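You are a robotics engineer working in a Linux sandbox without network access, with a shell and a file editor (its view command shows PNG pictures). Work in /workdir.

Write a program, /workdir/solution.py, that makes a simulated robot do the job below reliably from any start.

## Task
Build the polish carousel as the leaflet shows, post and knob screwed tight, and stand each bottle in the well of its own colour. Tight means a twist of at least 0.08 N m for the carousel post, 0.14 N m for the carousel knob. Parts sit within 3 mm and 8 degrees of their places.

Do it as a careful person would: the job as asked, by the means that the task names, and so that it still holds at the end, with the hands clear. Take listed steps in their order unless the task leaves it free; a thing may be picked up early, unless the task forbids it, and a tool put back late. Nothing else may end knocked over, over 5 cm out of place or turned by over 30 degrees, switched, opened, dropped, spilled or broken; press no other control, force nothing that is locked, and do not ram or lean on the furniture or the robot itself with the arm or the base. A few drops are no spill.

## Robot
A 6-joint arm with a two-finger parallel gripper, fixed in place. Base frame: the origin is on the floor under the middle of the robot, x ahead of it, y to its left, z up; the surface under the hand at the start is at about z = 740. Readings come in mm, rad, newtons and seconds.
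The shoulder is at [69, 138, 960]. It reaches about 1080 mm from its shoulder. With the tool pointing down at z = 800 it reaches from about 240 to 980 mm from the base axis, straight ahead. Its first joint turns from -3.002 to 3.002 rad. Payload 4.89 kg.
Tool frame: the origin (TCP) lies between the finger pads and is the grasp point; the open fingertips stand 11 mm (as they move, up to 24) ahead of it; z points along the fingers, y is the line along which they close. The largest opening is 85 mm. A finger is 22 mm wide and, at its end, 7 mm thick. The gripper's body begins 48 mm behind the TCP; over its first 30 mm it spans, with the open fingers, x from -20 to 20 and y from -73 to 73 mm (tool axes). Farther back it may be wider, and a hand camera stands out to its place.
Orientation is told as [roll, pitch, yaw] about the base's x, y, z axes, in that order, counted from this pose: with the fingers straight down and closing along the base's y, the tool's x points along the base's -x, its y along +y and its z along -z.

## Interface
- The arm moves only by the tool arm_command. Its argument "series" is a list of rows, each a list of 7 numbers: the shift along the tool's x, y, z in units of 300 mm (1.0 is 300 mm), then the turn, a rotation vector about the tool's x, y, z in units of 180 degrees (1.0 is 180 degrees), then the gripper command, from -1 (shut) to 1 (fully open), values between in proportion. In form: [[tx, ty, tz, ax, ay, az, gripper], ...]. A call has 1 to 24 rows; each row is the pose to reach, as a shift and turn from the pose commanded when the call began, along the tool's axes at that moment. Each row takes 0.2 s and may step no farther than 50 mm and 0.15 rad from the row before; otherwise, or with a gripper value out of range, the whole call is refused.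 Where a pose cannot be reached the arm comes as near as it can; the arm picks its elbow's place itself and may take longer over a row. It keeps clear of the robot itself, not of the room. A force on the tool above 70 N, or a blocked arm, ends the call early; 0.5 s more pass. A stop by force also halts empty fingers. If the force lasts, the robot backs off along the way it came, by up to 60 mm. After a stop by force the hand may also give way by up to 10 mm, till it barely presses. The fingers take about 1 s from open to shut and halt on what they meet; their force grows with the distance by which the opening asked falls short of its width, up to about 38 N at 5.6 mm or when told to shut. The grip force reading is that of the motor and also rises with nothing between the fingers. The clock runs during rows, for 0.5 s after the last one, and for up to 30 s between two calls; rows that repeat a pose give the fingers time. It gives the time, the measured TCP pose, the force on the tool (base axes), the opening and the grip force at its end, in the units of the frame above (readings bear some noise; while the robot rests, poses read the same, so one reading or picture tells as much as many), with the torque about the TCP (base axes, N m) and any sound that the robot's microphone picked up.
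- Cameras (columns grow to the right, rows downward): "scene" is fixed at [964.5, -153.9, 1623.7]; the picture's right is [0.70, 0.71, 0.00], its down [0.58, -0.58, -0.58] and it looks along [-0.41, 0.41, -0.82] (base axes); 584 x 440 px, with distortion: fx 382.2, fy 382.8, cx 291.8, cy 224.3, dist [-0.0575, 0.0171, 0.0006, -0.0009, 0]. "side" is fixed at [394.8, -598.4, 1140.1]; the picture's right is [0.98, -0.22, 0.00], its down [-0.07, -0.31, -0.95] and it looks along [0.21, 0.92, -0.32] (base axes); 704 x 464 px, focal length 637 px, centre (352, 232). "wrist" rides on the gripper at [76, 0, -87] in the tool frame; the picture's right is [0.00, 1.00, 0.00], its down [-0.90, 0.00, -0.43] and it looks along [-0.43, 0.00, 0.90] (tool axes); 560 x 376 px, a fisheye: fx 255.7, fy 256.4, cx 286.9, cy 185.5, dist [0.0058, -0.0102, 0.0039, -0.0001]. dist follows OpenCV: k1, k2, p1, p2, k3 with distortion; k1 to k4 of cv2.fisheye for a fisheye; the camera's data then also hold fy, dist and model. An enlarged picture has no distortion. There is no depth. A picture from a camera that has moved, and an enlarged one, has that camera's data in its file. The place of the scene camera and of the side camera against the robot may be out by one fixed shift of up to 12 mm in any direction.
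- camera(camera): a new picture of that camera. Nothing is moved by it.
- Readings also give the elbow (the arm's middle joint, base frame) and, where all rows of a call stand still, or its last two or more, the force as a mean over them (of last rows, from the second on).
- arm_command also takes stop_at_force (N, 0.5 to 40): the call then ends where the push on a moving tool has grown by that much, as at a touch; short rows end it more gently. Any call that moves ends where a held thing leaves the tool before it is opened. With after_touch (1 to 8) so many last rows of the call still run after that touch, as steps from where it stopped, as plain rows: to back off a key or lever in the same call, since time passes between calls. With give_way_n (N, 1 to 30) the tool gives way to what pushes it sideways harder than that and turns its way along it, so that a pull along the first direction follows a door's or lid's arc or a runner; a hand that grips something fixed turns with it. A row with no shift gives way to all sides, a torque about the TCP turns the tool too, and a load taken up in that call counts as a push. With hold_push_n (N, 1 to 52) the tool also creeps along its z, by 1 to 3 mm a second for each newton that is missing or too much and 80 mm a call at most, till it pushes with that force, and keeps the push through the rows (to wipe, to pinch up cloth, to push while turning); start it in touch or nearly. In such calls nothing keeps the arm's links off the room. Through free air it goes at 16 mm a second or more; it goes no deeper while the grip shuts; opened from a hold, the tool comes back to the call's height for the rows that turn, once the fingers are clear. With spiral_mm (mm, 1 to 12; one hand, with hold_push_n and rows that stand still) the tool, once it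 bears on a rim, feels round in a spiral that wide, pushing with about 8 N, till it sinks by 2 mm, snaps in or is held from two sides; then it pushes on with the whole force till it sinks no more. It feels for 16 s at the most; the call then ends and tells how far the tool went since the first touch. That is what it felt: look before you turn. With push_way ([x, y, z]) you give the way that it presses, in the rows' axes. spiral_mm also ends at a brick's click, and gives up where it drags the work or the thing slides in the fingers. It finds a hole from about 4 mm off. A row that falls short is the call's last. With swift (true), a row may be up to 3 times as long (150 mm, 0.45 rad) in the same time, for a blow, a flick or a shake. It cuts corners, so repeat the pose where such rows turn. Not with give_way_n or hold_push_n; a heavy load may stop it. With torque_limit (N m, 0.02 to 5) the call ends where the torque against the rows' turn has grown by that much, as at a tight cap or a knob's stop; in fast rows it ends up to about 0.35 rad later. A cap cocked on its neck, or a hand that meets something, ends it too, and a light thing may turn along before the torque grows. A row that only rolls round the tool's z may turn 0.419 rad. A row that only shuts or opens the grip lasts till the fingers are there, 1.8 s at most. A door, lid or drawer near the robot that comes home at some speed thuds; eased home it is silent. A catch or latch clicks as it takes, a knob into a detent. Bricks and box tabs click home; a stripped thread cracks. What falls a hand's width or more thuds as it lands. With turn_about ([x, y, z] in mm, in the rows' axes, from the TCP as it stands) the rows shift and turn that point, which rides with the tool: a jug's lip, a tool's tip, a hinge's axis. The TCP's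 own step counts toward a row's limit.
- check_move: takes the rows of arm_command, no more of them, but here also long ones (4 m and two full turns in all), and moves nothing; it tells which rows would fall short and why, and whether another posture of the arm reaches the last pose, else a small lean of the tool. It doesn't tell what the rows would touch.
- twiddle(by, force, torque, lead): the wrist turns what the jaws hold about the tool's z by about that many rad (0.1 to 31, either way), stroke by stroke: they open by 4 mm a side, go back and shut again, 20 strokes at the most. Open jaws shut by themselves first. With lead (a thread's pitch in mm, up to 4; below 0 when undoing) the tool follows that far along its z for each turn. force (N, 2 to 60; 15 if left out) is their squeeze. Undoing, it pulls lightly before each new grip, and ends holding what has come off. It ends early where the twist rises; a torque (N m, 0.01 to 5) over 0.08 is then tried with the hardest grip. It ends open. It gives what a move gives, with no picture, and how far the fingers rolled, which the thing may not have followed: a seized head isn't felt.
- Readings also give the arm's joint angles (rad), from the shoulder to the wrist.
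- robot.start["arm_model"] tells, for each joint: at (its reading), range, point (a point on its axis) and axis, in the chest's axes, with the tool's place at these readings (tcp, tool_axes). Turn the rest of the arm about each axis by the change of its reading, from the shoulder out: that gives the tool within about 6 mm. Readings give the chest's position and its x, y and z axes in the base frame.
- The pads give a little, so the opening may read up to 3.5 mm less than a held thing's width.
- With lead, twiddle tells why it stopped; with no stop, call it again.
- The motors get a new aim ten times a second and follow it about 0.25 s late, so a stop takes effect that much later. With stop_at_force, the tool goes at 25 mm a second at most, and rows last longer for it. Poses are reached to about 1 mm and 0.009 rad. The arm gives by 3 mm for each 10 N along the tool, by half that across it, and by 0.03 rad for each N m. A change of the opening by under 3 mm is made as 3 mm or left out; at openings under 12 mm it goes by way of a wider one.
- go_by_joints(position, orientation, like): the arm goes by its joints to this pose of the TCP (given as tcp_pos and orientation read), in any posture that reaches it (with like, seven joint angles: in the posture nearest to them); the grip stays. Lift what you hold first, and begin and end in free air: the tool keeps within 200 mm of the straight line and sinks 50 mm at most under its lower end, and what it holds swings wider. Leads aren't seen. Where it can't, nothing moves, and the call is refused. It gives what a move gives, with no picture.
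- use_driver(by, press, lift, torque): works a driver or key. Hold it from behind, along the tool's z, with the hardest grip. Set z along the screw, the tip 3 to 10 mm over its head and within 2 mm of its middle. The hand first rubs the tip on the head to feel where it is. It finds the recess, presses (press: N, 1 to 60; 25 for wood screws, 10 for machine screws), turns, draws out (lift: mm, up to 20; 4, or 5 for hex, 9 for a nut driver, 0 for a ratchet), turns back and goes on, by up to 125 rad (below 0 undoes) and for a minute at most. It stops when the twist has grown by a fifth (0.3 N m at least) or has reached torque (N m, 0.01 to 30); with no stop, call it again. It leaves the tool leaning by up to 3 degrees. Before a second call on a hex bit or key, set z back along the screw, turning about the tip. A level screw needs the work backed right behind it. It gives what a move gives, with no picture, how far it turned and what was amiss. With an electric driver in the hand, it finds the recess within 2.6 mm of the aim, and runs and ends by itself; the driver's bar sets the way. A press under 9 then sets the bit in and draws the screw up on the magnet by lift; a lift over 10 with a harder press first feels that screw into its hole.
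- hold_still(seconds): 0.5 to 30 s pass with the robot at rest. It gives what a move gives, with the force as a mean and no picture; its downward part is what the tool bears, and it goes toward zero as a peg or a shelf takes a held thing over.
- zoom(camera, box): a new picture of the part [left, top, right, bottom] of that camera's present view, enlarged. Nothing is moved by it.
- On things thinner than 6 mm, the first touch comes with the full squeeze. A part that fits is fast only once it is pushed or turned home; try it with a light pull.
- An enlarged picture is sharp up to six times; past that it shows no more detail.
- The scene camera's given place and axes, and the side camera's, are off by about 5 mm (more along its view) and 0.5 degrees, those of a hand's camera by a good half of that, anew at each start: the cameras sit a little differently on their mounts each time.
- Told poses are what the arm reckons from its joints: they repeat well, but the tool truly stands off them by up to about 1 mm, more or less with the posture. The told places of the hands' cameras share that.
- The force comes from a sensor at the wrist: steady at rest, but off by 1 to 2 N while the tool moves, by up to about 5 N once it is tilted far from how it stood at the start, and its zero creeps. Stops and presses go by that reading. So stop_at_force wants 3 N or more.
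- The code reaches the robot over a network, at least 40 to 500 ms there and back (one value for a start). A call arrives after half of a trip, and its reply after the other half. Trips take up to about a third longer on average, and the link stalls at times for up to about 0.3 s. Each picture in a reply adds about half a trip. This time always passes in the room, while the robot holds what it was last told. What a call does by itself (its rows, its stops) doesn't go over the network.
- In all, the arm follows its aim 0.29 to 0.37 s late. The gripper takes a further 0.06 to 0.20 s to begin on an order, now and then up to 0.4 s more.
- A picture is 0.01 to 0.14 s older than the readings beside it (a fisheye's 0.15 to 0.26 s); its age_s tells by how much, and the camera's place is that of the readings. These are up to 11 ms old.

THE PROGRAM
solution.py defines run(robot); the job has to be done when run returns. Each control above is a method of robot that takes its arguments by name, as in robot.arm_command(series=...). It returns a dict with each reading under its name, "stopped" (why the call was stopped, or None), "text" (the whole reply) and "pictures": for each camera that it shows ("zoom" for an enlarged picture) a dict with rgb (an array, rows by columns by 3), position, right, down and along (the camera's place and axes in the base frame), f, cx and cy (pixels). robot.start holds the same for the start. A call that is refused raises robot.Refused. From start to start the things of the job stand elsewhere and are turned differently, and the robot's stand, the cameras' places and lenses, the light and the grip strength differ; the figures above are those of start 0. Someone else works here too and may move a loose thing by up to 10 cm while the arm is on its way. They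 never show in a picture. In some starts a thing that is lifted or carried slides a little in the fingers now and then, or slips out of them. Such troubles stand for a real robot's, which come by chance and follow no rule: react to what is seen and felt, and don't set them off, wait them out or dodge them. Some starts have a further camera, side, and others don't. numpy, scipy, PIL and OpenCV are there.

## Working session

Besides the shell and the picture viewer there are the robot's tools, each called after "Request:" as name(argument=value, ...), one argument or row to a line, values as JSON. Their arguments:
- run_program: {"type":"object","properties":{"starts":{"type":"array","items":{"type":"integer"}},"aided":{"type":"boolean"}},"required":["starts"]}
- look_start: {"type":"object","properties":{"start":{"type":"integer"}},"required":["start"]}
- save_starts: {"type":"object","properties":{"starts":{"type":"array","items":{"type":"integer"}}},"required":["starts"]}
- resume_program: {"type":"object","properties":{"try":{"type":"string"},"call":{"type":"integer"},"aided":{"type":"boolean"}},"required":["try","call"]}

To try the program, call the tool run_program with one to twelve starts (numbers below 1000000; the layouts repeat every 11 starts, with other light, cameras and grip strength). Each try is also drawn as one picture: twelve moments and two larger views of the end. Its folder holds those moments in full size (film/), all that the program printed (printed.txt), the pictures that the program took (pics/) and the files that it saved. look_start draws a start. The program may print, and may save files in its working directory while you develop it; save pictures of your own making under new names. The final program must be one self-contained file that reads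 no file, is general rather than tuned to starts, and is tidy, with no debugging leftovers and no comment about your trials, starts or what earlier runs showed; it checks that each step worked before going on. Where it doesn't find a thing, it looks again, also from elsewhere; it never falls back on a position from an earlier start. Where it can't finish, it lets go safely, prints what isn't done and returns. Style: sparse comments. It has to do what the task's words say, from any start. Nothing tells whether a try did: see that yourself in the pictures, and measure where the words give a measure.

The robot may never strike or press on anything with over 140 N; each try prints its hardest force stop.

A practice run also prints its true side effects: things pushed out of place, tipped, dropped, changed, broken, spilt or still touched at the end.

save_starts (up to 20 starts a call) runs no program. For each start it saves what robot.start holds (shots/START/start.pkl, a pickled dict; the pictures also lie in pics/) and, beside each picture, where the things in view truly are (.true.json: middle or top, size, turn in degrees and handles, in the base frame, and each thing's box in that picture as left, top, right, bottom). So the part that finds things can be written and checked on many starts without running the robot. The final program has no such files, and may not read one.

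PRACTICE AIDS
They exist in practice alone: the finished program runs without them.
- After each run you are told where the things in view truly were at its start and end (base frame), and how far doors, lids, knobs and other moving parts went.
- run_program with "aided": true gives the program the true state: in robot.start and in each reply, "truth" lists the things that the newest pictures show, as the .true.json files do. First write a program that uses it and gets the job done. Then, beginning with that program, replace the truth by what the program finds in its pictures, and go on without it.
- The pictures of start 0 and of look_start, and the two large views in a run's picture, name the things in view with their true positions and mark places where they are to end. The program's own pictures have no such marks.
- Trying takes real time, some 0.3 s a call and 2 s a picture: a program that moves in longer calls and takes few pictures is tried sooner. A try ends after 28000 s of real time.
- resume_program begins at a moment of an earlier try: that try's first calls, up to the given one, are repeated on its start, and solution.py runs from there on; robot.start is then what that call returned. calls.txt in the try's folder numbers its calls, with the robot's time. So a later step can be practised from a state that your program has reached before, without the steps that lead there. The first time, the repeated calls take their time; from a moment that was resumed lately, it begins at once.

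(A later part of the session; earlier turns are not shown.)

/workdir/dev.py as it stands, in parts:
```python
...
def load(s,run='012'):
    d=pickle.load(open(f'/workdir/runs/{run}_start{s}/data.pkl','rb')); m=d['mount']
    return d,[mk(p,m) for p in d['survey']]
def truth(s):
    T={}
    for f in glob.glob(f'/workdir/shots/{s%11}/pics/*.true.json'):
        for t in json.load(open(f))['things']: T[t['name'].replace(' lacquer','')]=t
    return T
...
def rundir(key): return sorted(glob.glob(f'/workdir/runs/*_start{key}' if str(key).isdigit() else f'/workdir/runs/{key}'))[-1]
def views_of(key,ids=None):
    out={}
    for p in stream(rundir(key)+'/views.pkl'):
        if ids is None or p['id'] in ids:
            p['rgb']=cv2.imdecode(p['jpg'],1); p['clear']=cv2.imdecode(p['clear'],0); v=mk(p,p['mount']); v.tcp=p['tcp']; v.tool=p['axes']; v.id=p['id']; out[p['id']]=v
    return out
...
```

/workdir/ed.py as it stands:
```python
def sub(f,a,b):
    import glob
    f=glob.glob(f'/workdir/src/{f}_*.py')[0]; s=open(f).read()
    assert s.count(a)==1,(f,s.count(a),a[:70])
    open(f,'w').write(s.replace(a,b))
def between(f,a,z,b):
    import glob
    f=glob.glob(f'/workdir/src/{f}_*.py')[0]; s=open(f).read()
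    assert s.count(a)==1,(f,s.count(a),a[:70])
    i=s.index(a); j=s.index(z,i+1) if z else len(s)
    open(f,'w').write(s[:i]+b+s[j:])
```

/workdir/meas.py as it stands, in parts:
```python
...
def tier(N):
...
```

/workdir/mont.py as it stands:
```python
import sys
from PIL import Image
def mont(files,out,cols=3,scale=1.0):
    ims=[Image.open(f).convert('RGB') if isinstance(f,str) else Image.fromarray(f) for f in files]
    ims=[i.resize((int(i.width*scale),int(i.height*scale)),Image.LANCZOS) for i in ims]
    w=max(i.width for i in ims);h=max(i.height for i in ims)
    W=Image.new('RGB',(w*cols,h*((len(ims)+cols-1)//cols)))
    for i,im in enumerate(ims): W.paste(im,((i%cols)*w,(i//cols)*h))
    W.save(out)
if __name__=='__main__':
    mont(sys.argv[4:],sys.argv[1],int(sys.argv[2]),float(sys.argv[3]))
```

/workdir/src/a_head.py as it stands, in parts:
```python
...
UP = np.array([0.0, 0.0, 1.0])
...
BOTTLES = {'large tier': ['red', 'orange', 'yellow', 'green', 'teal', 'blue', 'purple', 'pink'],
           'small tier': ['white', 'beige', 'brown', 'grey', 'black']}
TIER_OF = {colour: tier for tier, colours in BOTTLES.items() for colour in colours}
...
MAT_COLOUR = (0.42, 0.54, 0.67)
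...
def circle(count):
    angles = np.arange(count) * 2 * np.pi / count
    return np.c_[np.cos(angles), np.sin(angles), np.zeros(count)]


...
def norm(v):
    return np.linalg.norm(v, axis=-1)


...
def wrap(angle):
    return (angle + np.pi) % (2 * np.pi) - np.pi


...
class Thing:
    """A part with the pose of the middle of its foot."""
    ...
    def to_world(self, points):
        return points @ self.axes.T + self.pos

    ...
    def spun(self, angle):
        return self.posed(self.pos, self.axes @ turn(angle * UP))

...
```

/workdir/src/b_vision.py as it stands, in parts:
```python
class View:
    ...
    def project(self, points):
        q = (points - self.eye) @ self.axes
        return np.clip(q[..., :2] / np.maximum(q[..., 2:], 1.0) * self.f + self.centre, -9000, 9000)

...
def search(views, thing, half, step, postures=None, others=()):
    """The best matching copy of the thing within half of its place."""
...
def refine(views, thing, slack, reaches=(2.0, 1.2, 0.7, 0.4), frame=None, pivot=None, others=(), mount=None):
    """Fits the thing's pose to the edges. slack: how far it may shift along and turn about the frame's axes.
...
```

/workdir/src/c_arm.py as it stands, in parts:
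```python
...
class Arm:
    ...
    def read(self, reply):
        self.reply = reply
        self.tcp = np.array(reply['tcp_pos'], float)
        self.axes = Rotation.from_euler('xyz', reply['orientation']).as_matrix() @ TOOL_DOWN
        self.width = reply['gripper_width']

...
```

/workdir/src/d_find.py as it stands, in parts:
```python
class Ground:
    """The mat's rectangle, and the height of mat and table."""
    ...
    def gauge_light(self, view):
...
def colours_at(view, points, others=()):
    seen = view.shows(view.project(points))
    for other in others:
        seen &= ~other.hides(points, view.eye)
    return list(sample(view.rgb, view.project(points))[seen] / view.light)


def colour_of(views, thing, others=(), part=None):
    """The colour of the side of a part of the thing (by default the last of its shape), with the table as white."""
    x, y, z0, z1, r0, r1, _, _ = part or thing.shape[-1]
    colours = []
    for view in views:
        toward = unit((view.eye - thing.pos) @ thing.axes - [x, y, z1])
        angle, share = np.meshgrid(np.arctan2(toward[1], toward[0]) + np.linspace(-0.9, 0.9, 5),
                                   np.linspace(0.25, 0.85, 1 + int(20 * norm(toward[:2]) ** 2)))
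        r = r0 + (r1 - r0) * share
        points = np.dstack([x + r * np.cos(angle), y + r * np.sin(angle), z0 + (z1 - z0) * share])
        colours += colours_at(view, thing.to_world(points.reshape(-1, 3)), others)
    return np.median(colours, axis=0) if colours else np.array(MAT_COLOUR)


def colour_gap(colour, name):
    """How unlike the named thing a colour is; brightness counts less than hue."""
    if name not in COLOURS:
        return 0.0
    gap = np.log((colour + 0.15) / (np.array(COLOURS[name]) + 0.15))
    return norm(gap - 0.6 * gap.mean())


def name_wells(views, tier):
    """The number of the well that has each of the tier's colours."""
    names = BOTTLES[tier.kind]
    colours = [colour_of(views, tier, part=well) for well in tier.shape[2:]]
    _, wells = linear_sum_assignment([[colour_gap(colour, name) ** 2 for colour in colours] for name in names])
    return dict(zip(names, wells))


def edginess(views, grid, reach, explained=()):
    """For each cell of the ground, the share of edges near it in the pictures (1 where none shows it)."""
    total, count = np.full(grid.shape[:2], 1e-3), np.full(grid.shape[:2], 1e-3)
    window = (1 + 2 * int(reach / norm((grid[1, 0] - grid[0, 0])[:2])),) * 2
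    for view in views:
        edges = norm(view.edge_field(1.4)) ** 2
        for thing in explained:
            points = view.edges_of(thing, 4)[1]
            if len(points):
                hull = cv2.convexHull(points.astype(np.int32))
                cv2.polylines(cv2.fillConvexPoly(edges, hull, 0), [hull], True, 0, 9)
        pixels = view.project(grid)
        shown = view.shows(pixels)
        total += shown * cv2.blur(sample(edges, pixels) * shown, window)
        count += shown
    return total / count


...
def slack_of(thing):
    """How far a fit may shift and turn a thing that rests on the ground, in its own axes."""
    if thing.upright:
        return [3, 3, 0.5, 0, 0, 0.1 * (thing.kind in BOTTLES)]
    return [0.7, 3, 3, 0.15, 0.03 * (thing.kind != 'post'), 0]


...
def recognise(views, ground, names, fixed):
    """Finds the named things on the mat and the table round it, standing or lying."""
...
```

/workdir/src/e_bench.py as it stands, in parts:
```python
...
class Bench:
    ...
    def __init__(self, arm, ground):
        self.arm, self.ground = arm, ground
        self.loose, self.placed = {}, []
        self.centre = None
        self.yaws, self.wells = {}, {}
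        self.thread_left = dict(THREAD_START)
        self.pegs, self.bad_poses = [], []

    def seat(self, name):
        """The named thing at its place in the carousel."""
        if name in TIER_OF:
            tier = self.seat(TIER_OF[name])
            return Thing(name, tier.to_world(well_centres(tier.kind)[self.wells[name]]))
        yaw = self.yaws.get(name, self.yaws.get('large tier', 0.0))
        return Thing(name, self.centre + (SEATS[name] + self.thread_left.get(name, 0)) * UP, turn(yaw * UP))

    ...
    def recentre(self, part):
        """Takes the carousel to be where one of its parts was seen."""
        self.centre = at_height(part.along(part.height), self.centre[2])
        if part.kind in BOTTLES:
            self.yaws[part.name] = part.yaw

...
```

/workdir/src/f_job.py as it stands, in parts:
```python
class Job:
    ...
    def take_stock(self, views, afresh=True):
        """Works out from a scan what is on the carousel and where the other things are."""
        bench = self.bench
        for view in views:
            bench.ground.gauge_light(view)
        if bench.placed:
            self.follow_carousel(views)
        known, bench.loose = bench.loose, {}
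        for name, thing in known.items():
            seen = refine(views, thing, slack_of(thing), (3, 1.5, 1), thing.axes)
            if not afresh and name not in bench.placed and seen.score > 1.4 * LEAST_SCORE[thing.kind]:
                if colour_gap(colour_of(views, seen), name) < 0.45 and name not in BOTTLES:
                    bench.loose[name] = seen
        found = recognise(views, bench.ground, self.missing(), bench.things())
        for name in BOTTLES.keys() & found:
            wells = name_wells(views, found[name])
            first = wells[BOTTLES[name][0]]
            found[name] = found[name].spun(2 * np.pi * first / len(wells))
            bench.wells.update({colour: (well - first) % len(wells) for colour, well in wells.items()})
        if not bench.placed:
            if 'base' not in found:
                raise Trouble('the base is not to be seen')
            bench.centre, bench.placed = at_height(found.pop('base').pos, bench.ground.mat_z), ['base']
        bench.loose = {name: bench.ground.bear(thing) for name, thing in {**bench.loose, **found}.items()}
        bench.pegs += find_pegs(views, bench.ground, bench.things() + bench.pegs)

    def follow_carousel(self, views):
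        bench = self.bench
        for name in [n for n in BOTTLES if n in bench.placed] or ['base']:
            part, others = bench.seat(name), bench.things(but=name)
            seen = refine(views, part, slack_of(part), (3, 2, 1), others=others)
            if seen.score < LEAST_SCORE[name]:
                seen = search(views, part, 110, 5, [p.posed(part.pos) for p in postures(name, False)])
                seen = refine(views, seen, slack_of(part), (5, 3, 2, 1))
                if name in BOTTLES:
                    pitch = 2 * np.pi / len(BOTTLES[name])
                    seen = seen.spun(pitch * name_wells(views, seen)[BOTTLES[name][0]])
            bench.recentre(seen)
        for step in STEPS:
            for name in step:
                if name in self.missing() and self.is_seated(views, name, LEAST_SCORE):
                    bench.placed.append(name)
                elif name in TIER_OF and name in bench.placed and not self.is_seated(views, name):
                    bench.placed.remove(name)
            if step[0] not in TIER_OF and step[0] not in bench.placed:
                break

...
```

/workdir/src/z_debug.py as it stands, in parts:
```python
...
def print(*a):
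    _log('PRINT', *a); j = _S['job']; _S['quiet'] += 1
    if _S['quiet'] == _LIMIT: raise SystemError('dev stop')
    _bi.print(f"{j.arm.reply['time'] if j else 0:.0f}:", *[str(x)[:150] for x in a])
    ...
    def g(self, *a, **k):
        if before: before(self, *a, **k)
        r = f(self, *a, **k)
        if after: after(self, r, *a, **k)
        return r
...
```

Request:
run_program(
  starts=[55,57,61,62,63,64,65,66],
)

```text
start 55: the program ran to its end; ended at 1274 s after 500 calls; force stops 0; side effects: none; picture: runs/024_start55/film.png
truly, at the start (base frame, mm): red lacquer middle [527.0, 160.0, 780.0], turned -127.0 degrees; orange lacquer middle [768.0, 116.0, 780.0], turned -93.0 degrees; yellow lacquer middle [499.0, 693.0, 774.0], turned -91.0 degrees; green lacquer middle [549.0, 652.0, 755.0], turned 150.0 degrees; teal lacquer middle [597.0, 695.0, 774.0], turned 25.0 degrees; blue lacquer middle [736.0, 678.0, 754.0], turned 1.0 degrees; purple lacquer middle [496.0, 432.0, 780.0], turned 66.0 degrees; pink lacquer middle [481.0, 530.0, 780.0], turned 136.0 degrees; large tier middle [662.0, -22.0, 761.0], turned -90.0 degrees; white lacquer middle [677.0, 604.0, 780.0], turned -97.0 degrees; beige lacquer middle [536.0, 254.0, 780.0], turned 100.0 degrees; brown lacquer middle [647.0, 443.0, 780.0], turned -91.0 degrees; grey lacquer middle [712.0, 511.0, 780.0], turned -11.0 degrees; black lacquer middle [668.0, 396.0, 780.0], turned -7.0 degrees; small tier middle [476.0, 29.0, 761.0], turned 96.0 degrees; pink sleeve middle [496.0, 322.0, 772.0], turned 77.0 degrees
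truly, at the end (base frame, mm): red lacquer middle [588.0, 242.0, 807.0], turned -168.0 degrees; orange lacquer middle [608.0, 187.0, 807.0], turned -16.0 degrees; yellow lacquer middle [663.0, 161.0, 807.0], turned -141.0 degrees; green lacquer middle [719.0, 183.0, 807.0], turned 180.0 degrees; teal lacquer middle [743.0, 237.0, 807.0], turned 26.0 degrees; blue lacquer middle [722.0, 293.0, 807.0], turned -1.0 degrees; purple lacquer middle [668.0, 318.0, 807.0], turned 77.0 degrees; pink lacquer middle [612.0, 297.0, 807.0], turned 104.0 degrees; large tier middle [665.0, 240.0, 783.0], turned -91.0 degrees; white lacquer middle [626.0, 242.0, 889.0], turned -137.0 degrees; beige lacquer middle [651.0, 203.0, 889.0], turned 170.0 degrees; brown lacquer middle [697.0, 215.0, 889.0], turned -146.0 degrees; grey lacquer middle [698.0, 262.0, 889.0], turned 179.0 degrees; black lacquer middle [654.0, 278.0, 889.0], turned 23.0 degrees; small tier middle [665.0, 240.0, 865.0], turned -92.0 degrees; pink sleeve middle [665.0, 240.0, 824.0], turned 125.0 degrees
1263: the carousel is built, post and knob are tight, and all bottles stand in their wells

start 57: the program ran to its end; ended at 1029 s after 402 calls; force stops 0; side effects: none; picture: runs/024_start57/film.png
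truly, at the start (base frame, mm): red lacquer middle [547.0, 377.0, 780.0], turned -115.0 degrees; orange lacquer middle [687.0, 580.0, 774.0], turned -160.0 degrees; yellow lacquer middle [443.0, 654.0, 774.0], turned 14.0 degrees; green lacquer middle [522.0, 683.0, 774.0], turned -152.0 degrees; teal lacquer middle [598.0, 646.0, 774.0], turned -76.0 degrees; blue lacquer middle [387.0, 646.0, 774.0], turned -121.0 degrees; purple lacquer middle [335.0, 369.0, 780.0], turned 68.0 degrees; pink lacquer middle [553.0, 517.0, 780.0], turned -50.0 degrees; large tier middle [562.0, -22.0, 761.0], turned -90.0 degrees; white lacquer middle [600.0, 572.0, 780.0], turned 3.0 degrees; beige lacquer middle [438.0, 346.0, 780.0], turned -122.0 degrees; brown lacquer middle [377.0, 441.0, 780.0], turned -70.0 degrees; grey lacquer middle [392.0, 529.0, 780.0], turned 174.0 degrees; black lacquer middle [601.0, 382.0, 780.0], turned -157.0 degrees; small tier middle [363.0, -67.0, 761.0], turned 167.0 degrees; pink sleeve middle [456.0, 161.0, 772.0], turned 167.0 degrees
truly, at the end (base frame, mm): red lacquer middle [488.0, 239.0, 807.0], turned -124.0 degrees; orange lacquer middle [511.0, 185.0, 807.0], turned -80.0 degrees; yellow lacquer middle [566.0, 161.0, 807.0], turned -82.0 degrees; green lacquer middle [621.0, 184.0, 807.0], turned 169.0 degrees; teal lacquer middle [644.0, 240.0, 807.0], turned -76.0 degrees; blue lacquer middle [620.0, 295.0, 807.0], turned -160.0 degrees; purple lacquer middle [566.0, 318.0, 807.0], turned 68.0 degrees; pink lacquer middle [511.0, 295.0, 807.0], turned -84.0 degrees; large tier middle [566.0, 240.0, 783.0], turned -90.0 degrees; white lacquer middle [525.0, 240.0, 889.0], turned -38.0 degrees; beige lacquer middle [553.0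, 201.0, 889.0], turned -83.0 degrees; brown lacquer middle [599.0, 217.0, 889.0], turned -130.0 degrees; grey lacquer middle [598.0, 263.0, 889.0], turned -16.0 degrees; black lacquer middle [554.0, 279.0, 889.0], turned 113.0 degrees; small tier middle [566.0, 240.0, 865.0], turned -90.0 degrees; pink sleeve middle [565.0, 240.0, 824.0], turned -168.0 degrees
1019: the carousel is built, post and knob are tight, and all bottles stand in their wells

start 61: the program ran to its end; ended at 1204 s after 441 calls; force stops 0; side effects: none; picture: runs/024_start61/film.png
truly, at the start (base frame, mm): red lacquer middle [448.0, 380.0, 780.0], turned -94.0 degrees; orange lacquer middle [675.0, 493.0, 780.0], turned -78.0 degrees; yellow lacquer middle [573.0, 550.0, 780.0], turned -4.0 degrees; green lacquer middle [444.0, 572.0, 780.0], turned 178.0 degrees; teal lacquer middle [441.0, 625.0, 780.0], turned -67.0 degrees; blue lacquer middle [493.0, 728.0, 774.0], turned 61.0 degrees; purple lacquer middle [458.0, 455.0, 780.0], turned -75.0 degrees; pink lacquer middle [649.0, 683.0, 774.0], turned -24.0 degrees; large tier middle [612.0, 28.0, 761.0], turned -90.0 degrees; white lacquer middle [532.0, 719.0, 755.0], turned -172.0 degrees; beige lacquer middle [561.0, 427.0, 780.0], turned -50.0 degrees; brown lacquer middle [552.0, 480.0, 780.0], turned 99.0 degrees; grey lacquer middle [437.0, 710.0, 774.0], turned 28.0 degrees; black lacquer middle [651.0, 422.0, 780.0], turned 36.0 degrees; small tier middle [446.0, 40.0, 761.0], turned -90.0 degrees; pink sleeve middle [429.0, 315.0, 772.0], turned 1.0 degrees
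truly, at the end (base frame, mm): red lacquer middle [538.0, 292.0, 807.0], turned -85.0 degrees; orange lacquer middle [558.0, 237.0, 807.0], turned -29.0 degrees; yellow lacquer middle [614.0, 213.0, 807.0], turned -83.0 degrees; green lacquer middle [669.0, 234.0, 807.0], turned 118.0 degrees; teal lacquer middle [693.0, 288.0, 807.0], turned -87.0 degrees; blue lacquer middle [672.0, 344.0, 807.0], turned 81.0 degrees; purple lacquer middle [617.0, 369.0, 807.0], turned -74.0 degrees; pink lacquer middle [561.0, 347.0, 807.0], turned -34.0 degrees; large tier middle [615.0, 290.0, 783.0], turned -91.0 degrees; white lacquer middle [576.0, 290.0, 889.0], turned -96.0 degrees; beige lacquer middle [603.0, 253.0, 889.0], turned -60.0 degrees; brown lacquer middle [648.0, 266.0, 889.0], turned 49.0 degrees; grey lacquer middle [648.0, 313.0, 889.0], turned -162.0 degrees; black lacquer middle [604.0, 328.0, 889.0], turned 97.0 degrees; small tier middle [616.0, 290.0, 865.0], turned -91.0 degrees; pink sleeve middle [615.0, 290.0, 824.0], turned 39.0 degrees
1193: the carousel is built, post and knob are tight, and all bottles stand in their wells

start 62: the program ran to its end; ended at 1212 s after 472 calls; force stops 0; side effects: none; picture: runs/024_start62/film.png
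truly, at the start (base frame, mm): red lacquer middle [597.0, 427.0, 780.0], turned -115.0 degrees; orange lacquer middle [716.0, 490.0, 780.0], turned -61.0 degrees; yellow lacquer middle [427.0, 728.0, 774.0], turned 7.0 degrees; green lacquer middle [431.0, 564.0, 780.0], turned 1.0 degrees; teal lacquer middle [589.0, 711.0, 774.0], turned -178.0 degrees; blue lacquer middle [651.0, 703.0, 774.0], turned 42.0 degrees; purple lacquer middle [545.0, 493.0, 780.0], turned -160.0 degrees; pink lacquer middle [496.0, 619.0, 780.0], turned 71.0 degrees; large tier middle [612.0, 28.0, 761.0], turned -90.0 degrees; white lacquer middle [652.0, 574.0, 780.0], turned 120.0 degrees; beige lacquer middle [504.0, 253.0, 780.0], turned -76.0 degrees; brown lacquer middle [597.0, 493.0, 780.0], turned -91.0 degrees; grey lacquer middle [491.0, 742.0, 774.0], turned 118.0 degrees; black lacquer middle [675.0, 427.0, 780.0], turned -67.0 degrees; small tier middle [440.0, 2.0, 761.0], turned -178.0 degrees; pink sleeve middle [441.0, 298.0, 772.0], turned -120.0 degrees
truly, at the end (base frame, mm): red lacquer middle [537.0, 289.0, 807.0], turned -135.0 degrees; orange lacquer middle [561.0, 235.0, 807.0], turned 12.0 degrees; yellow lacquer middle [616.0, 213.0, 807.0], turned 7.0 degrees; green lacquer middle [671.0, 236.0, 807.0], turned -35.0 degrees; teal lacquer middle [693.0, 293.0, 807.0], turned 172.0 degrees; blue lacquer middle [669.0, 347.0, 807.0], turned -41.0 degrees; purple lacquer middle [614.0, 369.0, 807.0], turned -149.0 degrees; pink lacquer middle [559.0, 345.0, 807.0], turned 42.0 degrees; large tier middle [615.0, 291.0, 783.0], turned -89.0 degrees; white lacquer middle [576.0, 290.0, 889.0], turned 91.0 degrees; beige lacquer middle [603.0, 251.0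, 889.0], turned -5.0 degrees; brown lacquer middle [648.0, 268.0, 889.0], turned -141.0 degrees; grey lacquer middle [647.0, 314.0, 889.0], turned -71.0 degrees; black lacquer middle [603.0, 328.0, 889.0], turned 13.0 degrees; small tier middle [615.0, 290.0, 865.0], turned -89.0 degrees; pink sleeve middle [615.0, 290.0, 824.0], turned -111.0 degrees
418: stopped in row 5: the held thing left the tool; the commanded pose is now the measured one
1202: the carousel is built, post and knob are tight, and all bottles stand in their wells

start 63: the program ran to its end; ended at 1077 s after 440 calls; force stops 0; side effects: none; picture: runs/024_start63/film.png
truly, at the start (base frame, mm): red lacquer middle [537.0, 477.0, 780.0], turned 29.0 degrees; orange lacquer middle [768.0, 583.0, 774.0], turned -115.0 degrees; yellow lacquer middle [519.0, 614.0, 780.0], turned -47.0 degrees; green lacquer middle [404.0, 615.0, 780.0], turned 32.0 degrees; teal lacquer middle [461.0, 708.0, 780.0], turned 152.0 degrees; blue lacquer middle [627.0, 743.0, 774.0], turned 37.0 degrees; purple lacquer middle [394.0, 516.0, 780.0], turned -168.0 degrees; pink lacquer middle [475.0, 787.0, 774.0], turned 171.0 degrees; large tier middle [562.0, 78.0, 761.0], turned -90.0 degrees; white lacquer middle [601.0, 616.0, 780.0], turned 97.0 degrees; beige lacquer middle [449.0, 418.0, 780.0], turned -98.0 degrees; brown lacquer middle [347.0, 351.0, 780.0], turned 82.0 degrees; grey lacquer middle [550.0, 762.0, 774.0], turned -11.0 degrees; black lacquer middle [625.0, 477.0, 780.0], turned -67.0 degrees; small tier middle [373.0, 118.0, 761.0], turned 7.0 degrees; pink sleeve middle [390.0, 390.0, 772.0], turned -90.0 degrees
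truly, at the end (base frame, mm): red lacquer middle [487.0, 342.0, 807.0], turned 7.0 degrees; orange lacquer middle [509.0, 286.0, 807.0], turned -84.0 degrees; yellow lacquer middle [564.0, 262.0, 807.0], turned -46.0 degrees; green lacquer middle [619.0, 284.0, 807.0], turned -8.0 degrees; teal lacquer middle [644.0, 339.0, 807.0], turned 132.0 degrees; blue lacquer middle [622.0, 394.0, 807.0], turned -73.0 degrees; purple lacquer middle [567.0, 419.0, 807.0], turned -167.0 degrees; pink lacquer middle [512.0, 397.0, 807.0], turned 131.0 degrees; large tier middle [565.0, 340.0, 783.0], turned -91.0 degrees; white lacquer middle [526.0, 341.0, 889.0], turned 56.0 degrees; beige lacquer middle [552.0, 302.0, 889.0], turned -58.0 degrees; brown lacquer middle [597.0, 317.0, 889.0], turned 32.0 degrees; grey lacquer middle [598.0, 363.0, 889.0], turned 69.0 degrees; black lacquer middle [554.0, 378.0, 889.0], turned 12.0 degrees; small tier middle [566.0, 340.0, 865.0], turned -91.0 degrees; pink sleeve middle [565.0, 340.0, 824.0], turned -91.0 degrees
565: the small tier is not where it was
1067: the carousel is built, post and knob are tight, and all bottles stand in their wells

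start 64: the program ran to its end; ended at 1177 s after 484 calls; force stops 0; side effects: none; picture: runs/024_start64/film.png
truly, at the start (base frame, mm): red lacquer middle [587.0, 443.0, 780.0], turned -74.0 degrees; orange lacquer middle [711.0, 478.0, 780.0], turned 109.0 degrees; yellow lacquer middle [465.0, 545.0, 780.0], turned -174.0 degrees; green lacquer middle [642.0, 561.0, 780.0], turned 89.0 degrees; teal lacquer middle [562.0, 647.0, 780.0], turned -38.0 degrees; blue lacquer middle [621.0, 700.0, 774.0], turned -97.0 degrees; purple lacquer middle [487.0, 480.0, 780.0], turned 153.0 degrees; pink lacquer middle [413.0, 713.0, 774.0], turned 44.0 degrees; large tier middle [612.0, 28.0, 761.0], turned -90.0 degrees; white lacquer middle [537.0, 715.0, 774.0], turned -74.0 degrees; beige lacquer middle [552.0, 390.0, 780.0], turned 11.0 degrees; brown lacquer middle [398.0, 358.0, 780.0], turned -22.0 degrees; grey lacquer middle [660.0, 611.0, 780.0], turned -157.0 degrees; black lacquer middle [644.0, 398.0, 780.0], turned -88.0 degrees; small tier middle [418.0, -9.0, 761.0], turned 101.0 degrees; pink sleeve middle [444.0, 240.0, 772.0], turned -179.0 degrees
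truly, at the end (base frame, mm): red lacquer middle [538.0, 290.0, 807.0], turned -66.0 degrees; orange lacquer middle [559.0, 235.0, 807.0], turned -174.0 degrees; yellow lacquer middle [615.0, 213.0, 807.0], turned -175.0 degrees; green lacquer middle [670.0, 235.0, 807.0], turned 59.0 degrees; teal lacquer middle [694.0, 290.0, 807.0], turned -43.0 degrees; blue lacquer middle [670.0, 345.0, 807.0], turned -127.0 degrees; purple lacquer middle [616.0, 368.0, 807.0], turned 143.0 degrees; pink lacquer middle [561.0, 346.0, 807.0], turned 4.0 degrees; large tier middle [615.0, 290.0, 783.0], turned -90.0 degrees; white lacquer middle [575.0, 290.0, 889.0], turned -125.0 degrees; beige lacquer middle [604.0, 253.0, 889.0], turned 51.0 degrees; brown lacquer middle [648.0, 268.0, 889.0], turned -91.0 degrees; grey lacquer middle [647.0, 314.0, 889.0], turned 24.0 degrees; black lacquer middle [602.0, 329.0, 889.0], turned -157.0 degrees; small tier middle [615.0, 290.0, 865.0], turned -90.0 degrees; pink sleeve middle [615.0, 291.0, 824.0], turned 160.0 degrees
252: stopped in row 5: the held thing left the tool; the commanded pose is now the measured one
1167: the carousel is built, post and knob are tight, and all bottles stand in their wells

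start 65: the program ran to its end; ended at 1043 s after 404 calls; force stops 0; side effects: none; picture: runs/024_start65/film.png
truly, at the start (base frame, mm): red lacquer middle [717.0, 484.0, 780.0], turned -5.0 degrees; orange lacquer middle [794.0, 537.0, 780.0], turned 20.0 degrees; yellow lacquer middle [565.0, 629.0, 780.0], turned 37.0 degrees; green lacquer middle [589.0, 750.0, 774.0], turned 133.0 degrees; teal lacquer middle [756.0, 685.0, 780.0], turned 160.0 degrees; blue lacquer middle [733.0, 757.0, 774.0], turned 9.0 degrees; purple lacquer middle [484.0, 461.0, 780.0], turned -158.0 degrees; pink lacquer middle [687.0, 622.0, 780.0], turned 170.0 degrees; large tier middle [712.0, 78.0, 761.0], turned -90.0 degrees; white lacquer middle [788.0, 615.0, 780.0], turned 19.0 degrees; beige lacquer middle [653.0, 471.0, 780.0], turned -70.0 degrees; brown lacquer middle [554.0, 542.0, 780.0], turned -151.0 degrees; grey lacquer middle [501.0, 699.0, 780.0], turned -136.0 degrees; black lacquer middle [775.0, 477.0, 780.0], turned -67.0 degrees; small tier middle [519.0, 62.0, 761.0], turned -151.0 degrees; pink sleeve middle [533.0, 490.0, 772.0], turned -147.0 degrees
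truly, at the end (base frame, mm): red lacquer middle [637.0, 343.0, 807.0], turned 2.0 degrees; orange lacquer middle [658.0, 287.0, 807.0], turned 27.0 degrees; yellow lacquer middle [712.0, 261.0, 807.0], turned -42.0 degrees; green lacquer middle [768.0, 283.0, 807.0], turned 143.0 degrees; teal lacquer middle [793.0, 337.0, 807.0], turned -130.0 degrees; blue lacquer middle [772.0, 393.0, 807.0], turned -81.0 degrees; purple lacquer middle [718.0, 418.0, 807.0], turned -156.0 degrees; pink lacquer middle [663.0, 397.0, 807.0], turned 143.0 degrees; large tier middle [715.0, 340.0, 783.0], turned -92.0 degrees; white lacquer middle [676.0, 346.0, 889.0], turned -21.0 degrees; beige lacquer middle [708.0, 379.0, 889.0], turned -119.0 degrees; brown lacquer middle [698.0, 304.0, 889.0], turned -131.0 degrees; grey lacquer middle [745.0, 312.0, 889.0], turned -46.0 degrees; black lacquer middle [751.0, 359.0, 889.0], turned -86.0 degrees; small tier middle [715.0, 340.0, 865.0], turned -170.0 degrees; pink sleeve middle [715.0, 340.0, 824.0], turned -169.0 degrees
1032: the carousel is built, post and knob are tight, and all bottles stand in their wells

start 66: the program ran to its end; ended at 1291 s after 489 calls; force stops 0; side effects: none; picture: runs/024_start66/film.png
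truly, at the start (base frame, mm): red lacquer middle [527.0, 160.0, 780.0], turned -127.0 degrees; orange lacquer middle [768.0, 116.0, 780.0], turned -93.0 degrees; yellow lacquer middle [499.0, 693.0, 774.0], turned -91.0 degrees; green lacquer middle [549.0, 652.0, 755.0], turned 150.0 degrees; teal lacquer middle [597.0, 695.0, 774.0], turned 25.0 degrees; blue lacquer middle [736.0, 678.0, 754.0], turned 1.0 degrees; purple lacquer middle [496.0, 432.0, 780.0], turned 66.0 degrees; pink lacquer middle [481.0, 530.0, 780.0], turned 136.0 degrees; large tier middle [662.0, -22.0, 761.0], turned -90.0 degrees; white lacquer middle [677.0, 604.0, 780.0], turned -97.0 degrees; beige lacquer middle [536.0, 254.0, 780.0], turned 100.0 degrees; brown lacquer middle [647.0, 443.0, 780.0], turned -91.0 degrees; grey lacquer middle [712.0, 511.0, 780.0], turned -11.0 degrees; black lacquer middle [668.0, 396.0, 780.0], turned -7.0 degrees; small tier middle [476.0, 29.0, 761.0], turned 96.0 degrees; pink sleeve middle [496.0, 322.0, 772.0], turned 77.0 degrees
truly, at the end (base frame, mm): red lacquer middle [587.0, 240.0, 807.0], turned -130.0 degrees; orange lacquer middle [609.0, 185.0, 807.0], turned -17.0 degrees; yellow lacquer middle [664.0, 162.0, 807.0], turned 179.0 degrees; green lacquer middle [720.0, 185.0, 807.0], turned -159.0 degrees; teal lacquer middle [743.0, 239.0, 807.0], turned 16.0 degrees; blue lacquer middle [721.0, 295.0, 807.0], turned -3.0 degrees; purple lacquer middle [666.0, 318.0, 807.0], turned 78.0 degrees; pink lacquer middle [610.0, 296.0, 807.0], turned 104.0 degrees; large tier middle [665.0, 240.0, 783.0], turned -90.0 degrees; white lacquer middle [626.0, 240.0, 889.0], turned -137.0 degrees; beige lacquer middle [652.0, 202.0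, 889.0], turned 159.0 degrees; brown lacquer middle [698.0, 217.0, 889.0], turned -141.0 degrees; grey lacquer middle [698.0, 263.0, 889.0], turned 179.0 degrees; black lacquer middle [654.0, 278.0, 889.0], turned 23.0 degrees; small tier middle [665.0, 240.0, 865.0], turned -91.0 degrees; pink sleeve middle [665.0, 240.0, 824.0], turned 86.0 degrees
1280: the carousel is built, post and knob are tight, and all bottles stand in their wells
```

```bash
cd /workdir && ls runs/024_start65 runs/024_start65/film; cat > t17.py <<'E'
from dev import *
import re
ims=[]
for k in ('022_start53','022_start59','024_start65','024_start64'):
    L=open(rundir(k)+'/log.txt').read(); z=float(re.search(r'bearings mat .*\] ([\d.]+) mount',L).group(1)); n=int(re.search(r'STOCK v (\d+)',L)[1])
    V=list(views_of(k,range(n,n+12)).values()); g=Ground(V,z)
    for v in V: g.gauge_light(v)
    t=recognise(V,g,['small tier'],[])['small tier']
    print(k,{a:int(b) for a,b in name_wells(V,t).items()},[colour_of(V,t,part=w).round(2) for w in t.shape[2:]])
    print('   ',re.findall(r'(?:white|beige|brown|grey|black) \[.*?\]',L.split('STOCK')[1].split('\n')[0]))
    for v in sorted(V,key=lambda v:norm(v.project(t.middle)-280))[:2]:
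        c=v.project(t.middle).astype(int)+100; im=cv2.copyMakeBorder(v.rgb,100,100,100,100,0)[c[1]-90:c[1]+90,c[0]-90:c[0]+90]; ims.append(cv2.resize(im,(360,360),interpolation=cv2.INTER_CUBIC))
mont(ims,'pics/v.png',4,1)
E
python t17.py
```

```text
runs/024_start65:
calls.txt
film
film.png
fits.pkl
log.txt
pics
printed.txt
solution.py
views.pkl

runs/024_start65/film:
00_0s.png
01_39s.png
02_59s.png
03_116s.png
04_224s.png
05_286s.png
06_338s.png
07_422s.png
08_524s.png
09_647s.png
10_860s.png
11_1043s.png
022_start53 {'white': 0, 'beige': 1, 'brown': 3, 'grey': 2, 'black': 4} [array([0.66, 0.65, 0.65]), array([0.63, 0.54, 0.43]), array([0.57, 0.52, 0.49]), array([0.31, 0.3 , 0.28]), array([0.34, 0.35, 0.35])]
    ['beige [552. 390. 780.]', 'white [538. 714. 774.]', 'black [644. 398. 780.]', 'grey [660. 611. 780.]', 'brown [400. 359. 780.]']
022_start59 {'white': 3, 'beige': 4, 'brown': 0, 'grey': 2, 'black': 1} [array([0.34, 0.28, 0.23]), array([0.44, 0.44, 0.44]), array([0.45, 0.45, 0.44]), array([0.66, 0.67, 0.66]), array([0.59, 0.54, 0.42])]
    ['beige [487. 461. 779.]', 'white [675. 609. 779.]', 'grey [429. 648. 779.]', 'brown [597. 544. 779.]', 'black [660. 448. 779.]']
024_start65 {'white': 2, 'beige': 1, 'brown': 3, 'grey': 4, 'black': 0} [array([0.27, 0.25, 0.23]), array([0.64, 0.64, 0.62]), array([0.85, 0.78, 0.71]), array([0.4 , 0.34, 0.28]), array([0.42, 0.42, 0.44])]
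    ['beige [652. 472. 778.]', 'white [786. 616. 778.]', 'brown [553. 543. 778.]', 'grey [500. 700. 778.]', 'black [774. 478. 778.]']
024_start64 {'white': 0, 'beige': 1, 'brown': 2, 'grey': 3, 'black': 4} [array([0.71, 0.71, 0.7 ]), array([0.57, 0.48, 0.4 ]), array([0.36, 0.28, 0.22]), array([0.39, 0.39, 0.37]), array([0.33, 0.34, 0.32])]
    ['beige [553. 390. 780.]', 'white [539. 714. 774.]', 'black [645. 398. 780.]', 'grey [661. 611. 780.]', 'brown [400. 358. 780.]']
```

View /workdir/pics/v.png

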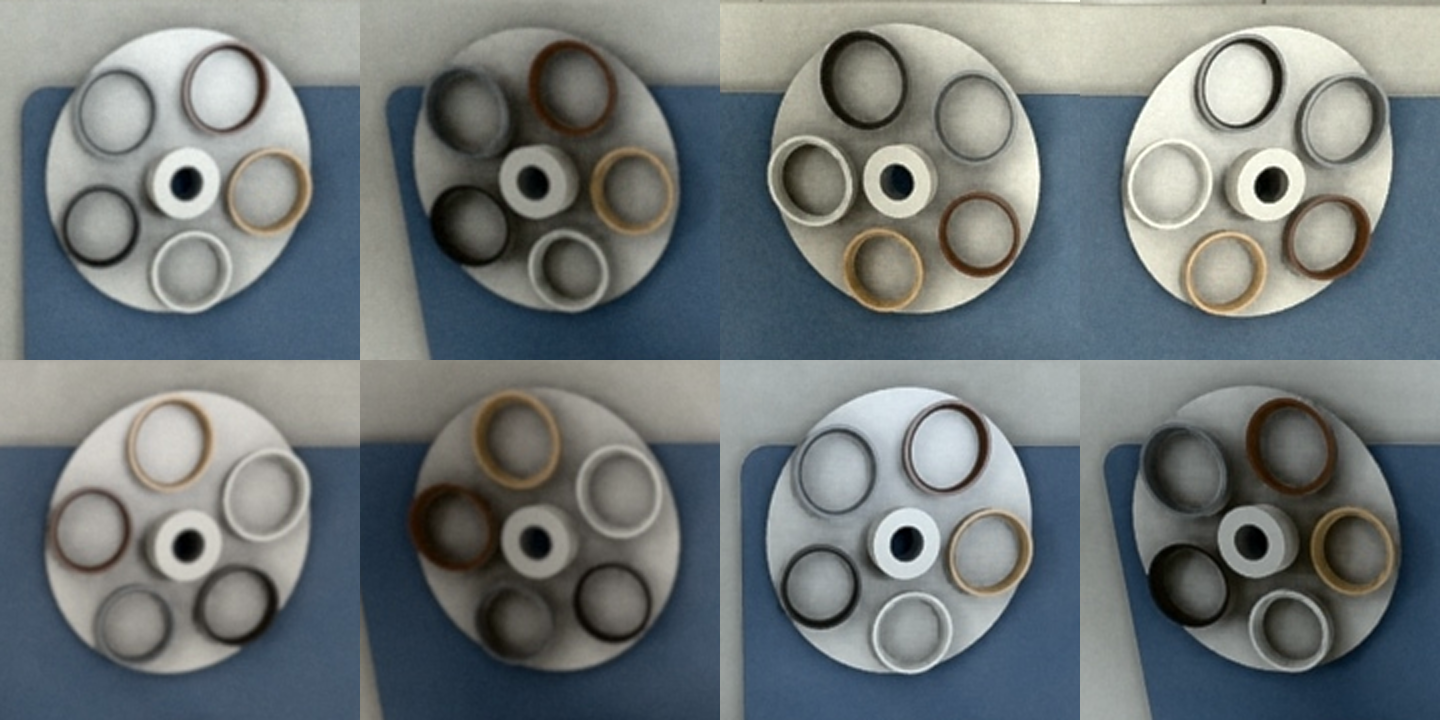

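```bash
cd /workdir && python - <<'E'
from ed import *
between('d',"def name_wells(views, tier):","def edginess",'''def index_wells(views, tier):
    """The tier, spun by whole wells so that the colours of their rims run in the leaflet's order."""
    names = BOTTLES[tier.kind]
    colours = []
    for x, y, _, top, _, outer, inner, _ in tier.shape[2:]:
        rim = tier.to_world(circle(40) * (outer + inner) / 2 + [x, y, top - 1])
        colours.append(median_colour([c for view in views for c in colours_at(view, rim)]))
    gaps = np.array([[colour_gap(colour, name) ** 2 for colour in colours] for name in names])
    first = np.argmin([np.trace(np.roll(gaps, -i, axis=1)) for i in range(len(names))])
    return tier.spun(2 * np.pi * first / len(names))


''')
sub('d','''def colour_of(views, thing, others=(), part=None):
    """The colour of the side of a part of the thing (by default the last of its shape), with the table as white."""
    x, y, z0, z1, r0, r1, _, _ = part or thing.shape[-1]
''','''def median_colour(colours):
    return np.median(colours, axis=0) if colours else np.array(MAT_COLOUR)


def colour_of(views, thing, others=()):
    """The colour of the side of the last part in the thing's shape, with the table as white."""
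    x, y, z0, z1, r0, r1, _, _ = thing.shape[-1]
''')
sub('d',"""others)
    return np.median(colours, axis=0) if colours else np.array(MAT_COLOUR)""","""others)
    return median_colour(colours)""")
between('f',"            wells = name_wells(views, found[name])","        if not bench.placed:\n            if 'base'","            found[name] = index_wells(views, found[name])\n")
between('f',"                    pitch = 2 * np.pi / len(BOTTLES[name])","            bench.recentre(seen)\n        for step","                    seen = index_wells(views, seen)\n")
sub('e',"self.yaws, self.wells = {}, {}","self.yaws = {}")
sub('e',"[self.wells[name]]","[BOTTLES[tier.kind].index(name)]")
E
grep -n "wells" src/[e-f]*.py; cat > t17.py <<'E'
from dev import *
import re,sys
from multiprocessing import Pool
def one(d):
    k=d.split('/')[-1]; L=open(d+'/log.txt').read(); m=re.search(r'bearings mat .*\] ([\d.]+) mount',L)
    if not m: return
    n=int(re.search(r'STOCK v (\d+)',L)[1]); V=list(views_of(k,range(n,n+12)).values()); g=Ground(V,float(m[1])); T=truth(int(k.split('start')[1]))
    for v in V: g.gauge_light(v)
    F=recognise(V,g,list(BOTTLES),[]); out=dict(key=k,wells={},yaw={},bottles={})
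    for n,t in F.items():
        t=index_wells(V,t); out['yaw'][n]=np.degrees(wrap(t.yaw-np.radians(T[n]['turn'] if 'turn' in T[n] else T[n]['turned'])))
        for c,(x,y,_,top,_,o,i,_) in zip(BOTTLES[n],t.shape[2:]):
            out['wells'][c]=median_colour([q for v in V for q in colours_at(v,t.to_world(circle(40)*(o+i)/2+[x,y,top-1]))])
    for c,p,ly in re.findall(r'[;\]] (\w+) \[(.*?)\] [\d.]+( LYING)?',L.split('STOCK')[1].split('\n')[0]):
        p=np.array(p.split(),float)
        if c in TIER_OF:
            if norm(p-T[c]['centre'])>6: print('WRONG',k,c)
            if not ly: b=Thing(c,p-34.5*UP); out['bottles'][c]=colour_of(V,refine(V,b,slack_of(b),(2,1.5,1)))
    return out
if __name__=='__main__':
    print(list(truth(0)['small tier']))
    R=[r for r in Pool(2).map(one,sorted(glob.glob('/workdir/runs/018*')+glob.glob('/workdir/runs/02[124]*')),1) if r]; pickle.dump(R,open('pics/colours.pkl','wb'))
E
python - <<'E'
import json,glob
print([t for t in json.load(open(glob.glob('/workdir/shots/0/pics/*scene.true.json')[0]))['things'] if 'small' in t['name']])
E
```

```text
src/f_job.py:105:            found[name] = index_wells(views, found[name])
src/f_job.py:122:                    seen = index_wells(views, seen)
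src/f_job.py:488:        print('the carousel is built, post and knob are tight, and all bottles stand in their wells')
[{'name': 'small tier', 'centre': [476.0, 29.0, 761.0], 'size': [119.0, 119.0, 30.0], 'yaw': 96.0, 'tilt': 0, 'foot_top_z': [746.0, 776.0], 'box': [183, 245, 230, 288]}]
```

```bash
cd /workdir && sed -i "s/T\[n\]\['turn'\] if 'turn' in T\[n\] else T\[n\]\['turned'\]/T[n]['yaw']/" t17.py && OMP_NUM_THREADS=1 python t17.py; cat > t18.py <<'E'
from dev import *
R=pickle.load(open('pics/colours.pkl','rb')); print(len(R))
for n in BOTTLES: print(n,sorted({int(round(r['yaw'][n])) for r in R}))
for n,names in BOTTLES.items():
    M=[]
    for r in R:
        g=np.array([[colour_gap(r['wells'][c],a)**2 for c in names] for a in names]); s=sorted(np.trace(np.roll(g,-i,1)) for i in range(len(names))); M.append((round(float(s[1]-s[0]),2),round(float(s[0]),2)))
    print(n,sorted(M)[:4])
for c in TIER_OF:
    C=np.array([r['bottles'][c] for r in R if c in r['bottles']])
    m=sorted((round(float(min(colour_gap(x,o) for o in TIER_OF if o!=c)-colour_gap(x,c)),2),round(float(colour_gap(x,c)),2),min((o for o in TIER_OF if o!=c),key=lambda o:colour_gap(x,o))) for x in C)
    print(c,np.median(C,0).round(2),C.min(0).round(2),C.max(0).round(2),m[:2],'well',np.median([r['wells'][c] for r in R],0).round(2))
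E
python t18.py
```

```text
['name', 'centre', 'size', 'yaw', 'tilt', 'foot_top_z', 'box']multiprocessing.pool.RemoteTraceback: 
"""
Traceback (most recent call last):
  File "/workdir/t17.py", line 15, in one
    p=np.array(p.split(),float)
ValueError: could not convert string to float: '744.7]'
"""

The above exception was the direct cause of the following exception:

Traceback (most recent call last):
  File "/workdir/t17.py", line 22, in <module>
    R=[r for r in Pool(2).map(one,sorted(glob.glob('/workdir/runs/018*')+glob.glob('/workdir/runs/02[124]*')),1) if r]; pickle.dump(R,open('pics/colours.pkl','wb'))
                  ~~~~~~~~~~~^^^^^^^^^^^^^^^^^^^^^^^^^^^^^^^^^^^^^^^^^^^^^^^^^^^^^^^^^^^^^^^^^^^^^^^^^^^^^^^^^^^
ValueError: could not convert string to float: '744.7]'
Traceback (most recent call last):
  File "/workdir/t18.py", line 2, in <module>
    R=pickle.load(open('pics/colours.pkl','rb')); print(len(R))
                  ~~~~^^^^^^^^^^^^^^^^^^^^^^^^^
FileNotFoundError: [Errno 2] No such file or directory: 'pics/colours.pkl'
```

```bash
cd /workdir && sed -i 's/(\\w+) \\\[(\.\*?)\\\] \[/(\\w+) \\[([^]]*)\\] [/' t17.py && OMP_NUM_THREADS=1 python t17.py 2>&1 | tail -4; python t18.py
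```

```text
['name', 'centre', 'size', 'yaw', 'tilt', 'foot_top_z', 'box']
29
large tier [-90]
small tier [-92, -90, -89]
large tier [(2.3, 3.68), (2.43, 3.5), (2.62, 3.4), (2.62, 3.43)]
small tier [(1.03, 1.21), (1.25, 0.88), (1.37, 0.93), (1.38, 1.02)]
red [0.64 0.02 0.11] [0.58 0.01 0.08] [0.71 0.03 0.13] [(0.65, 0.06, 'brown'), (0.65, 0.09, 'brown')] well [0.74 0.29 0.29]
orange [0.9  0.43 0.03] [0.79 0.38 0.02] [0.97 0.47 0.05] [(0.25, 0.12, 'yellow'), (0.26, 0.13, 'yellow')] well [0.98 0.58 0.35]
yellow [0.99 0.85 0.04] [0.86 0.75 0.02] [1.24 1.03 0.14] [(0.23, 0.23, 'orange'), (0.23, 0.23, 'orange')] well [0.97 0.87 0.38]
green [0.05 0.56 0.22] [0.03 0.52 0.17] [0.12 0.61 0.27] [(0.46, 0.08, 'teal'), (0.47, 0.34, 'grey')] well [0.28 0.56 0.31]
teal [0.05 0.64 0.7 ] [0.02 0.61 0.64] [0.12 0.7  0.75] [(0.4, 0.14, 'blue'), (0.41, 0.24, 'blue')] well [0.29 0.63 0.67]
blue [0.09 0.3  0.8 ] [0.04 0.28 0.76] [0.14 0.32 0.84] [(0.32, 0.17, 'teal'), (0.32, 0.18, 'teal')] well [0.24 0.34 0.7 ]
purple [0.36 0.07 0.63] [0.34 0.04 0.6 ] [0.43 0.14 0.67] [(0.38, 0.24, 'pink'), (0.41, 0.21, 'pink')] well [0.46 0.29 0.65]
pink [0.97 0.48 0.72] [0.89 0.41 0.66] [1.2  0.65 0.89] [(0.18, 0.18, 'white'), (0.22, 0.17, 'white')] well [1.03 0.68 0.84]
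white [0.97 0.98 1.  ] [0.88 0.91 0.93] [1.18 1.17 1.19] [(0.35, 0.03, 'grey'), (0.36, 0.03, 'grey')] well [1.14 1.16 1.2 ]
beige [0.72 0.6  0.44] [0.67 0.56 0.38] [0.81 0.68 0.51] [(0.24, 0.11, 'white'), (0.26, 0.08, 'grey')] well [1.01 0.91 0.79]
brown [0.33 0.15 0.05] [0.3  0.12 0.03] [0.4  0.23 0.12] [(0.32, 0.16, 'beige'), (0.32, 0.17, 'beige')] well [0.5  0.4  0.35]
grey [0.46 0.49 0.53] [0.34 0.37 0.39] [0.57 0.59 0.63] [(0.13, 0.13, 'white'), (0.14, 0.13, 'white')] well [0.66 0.68 0.71]
black [0.02 0.04 0.07] [0.01 0.02 0.03] [0.04 0.06 0.09] [(0.38, 0.25, 'brown'), (0.56, 0.14, 'brown')] well [0.29 0.29 0.28]
```

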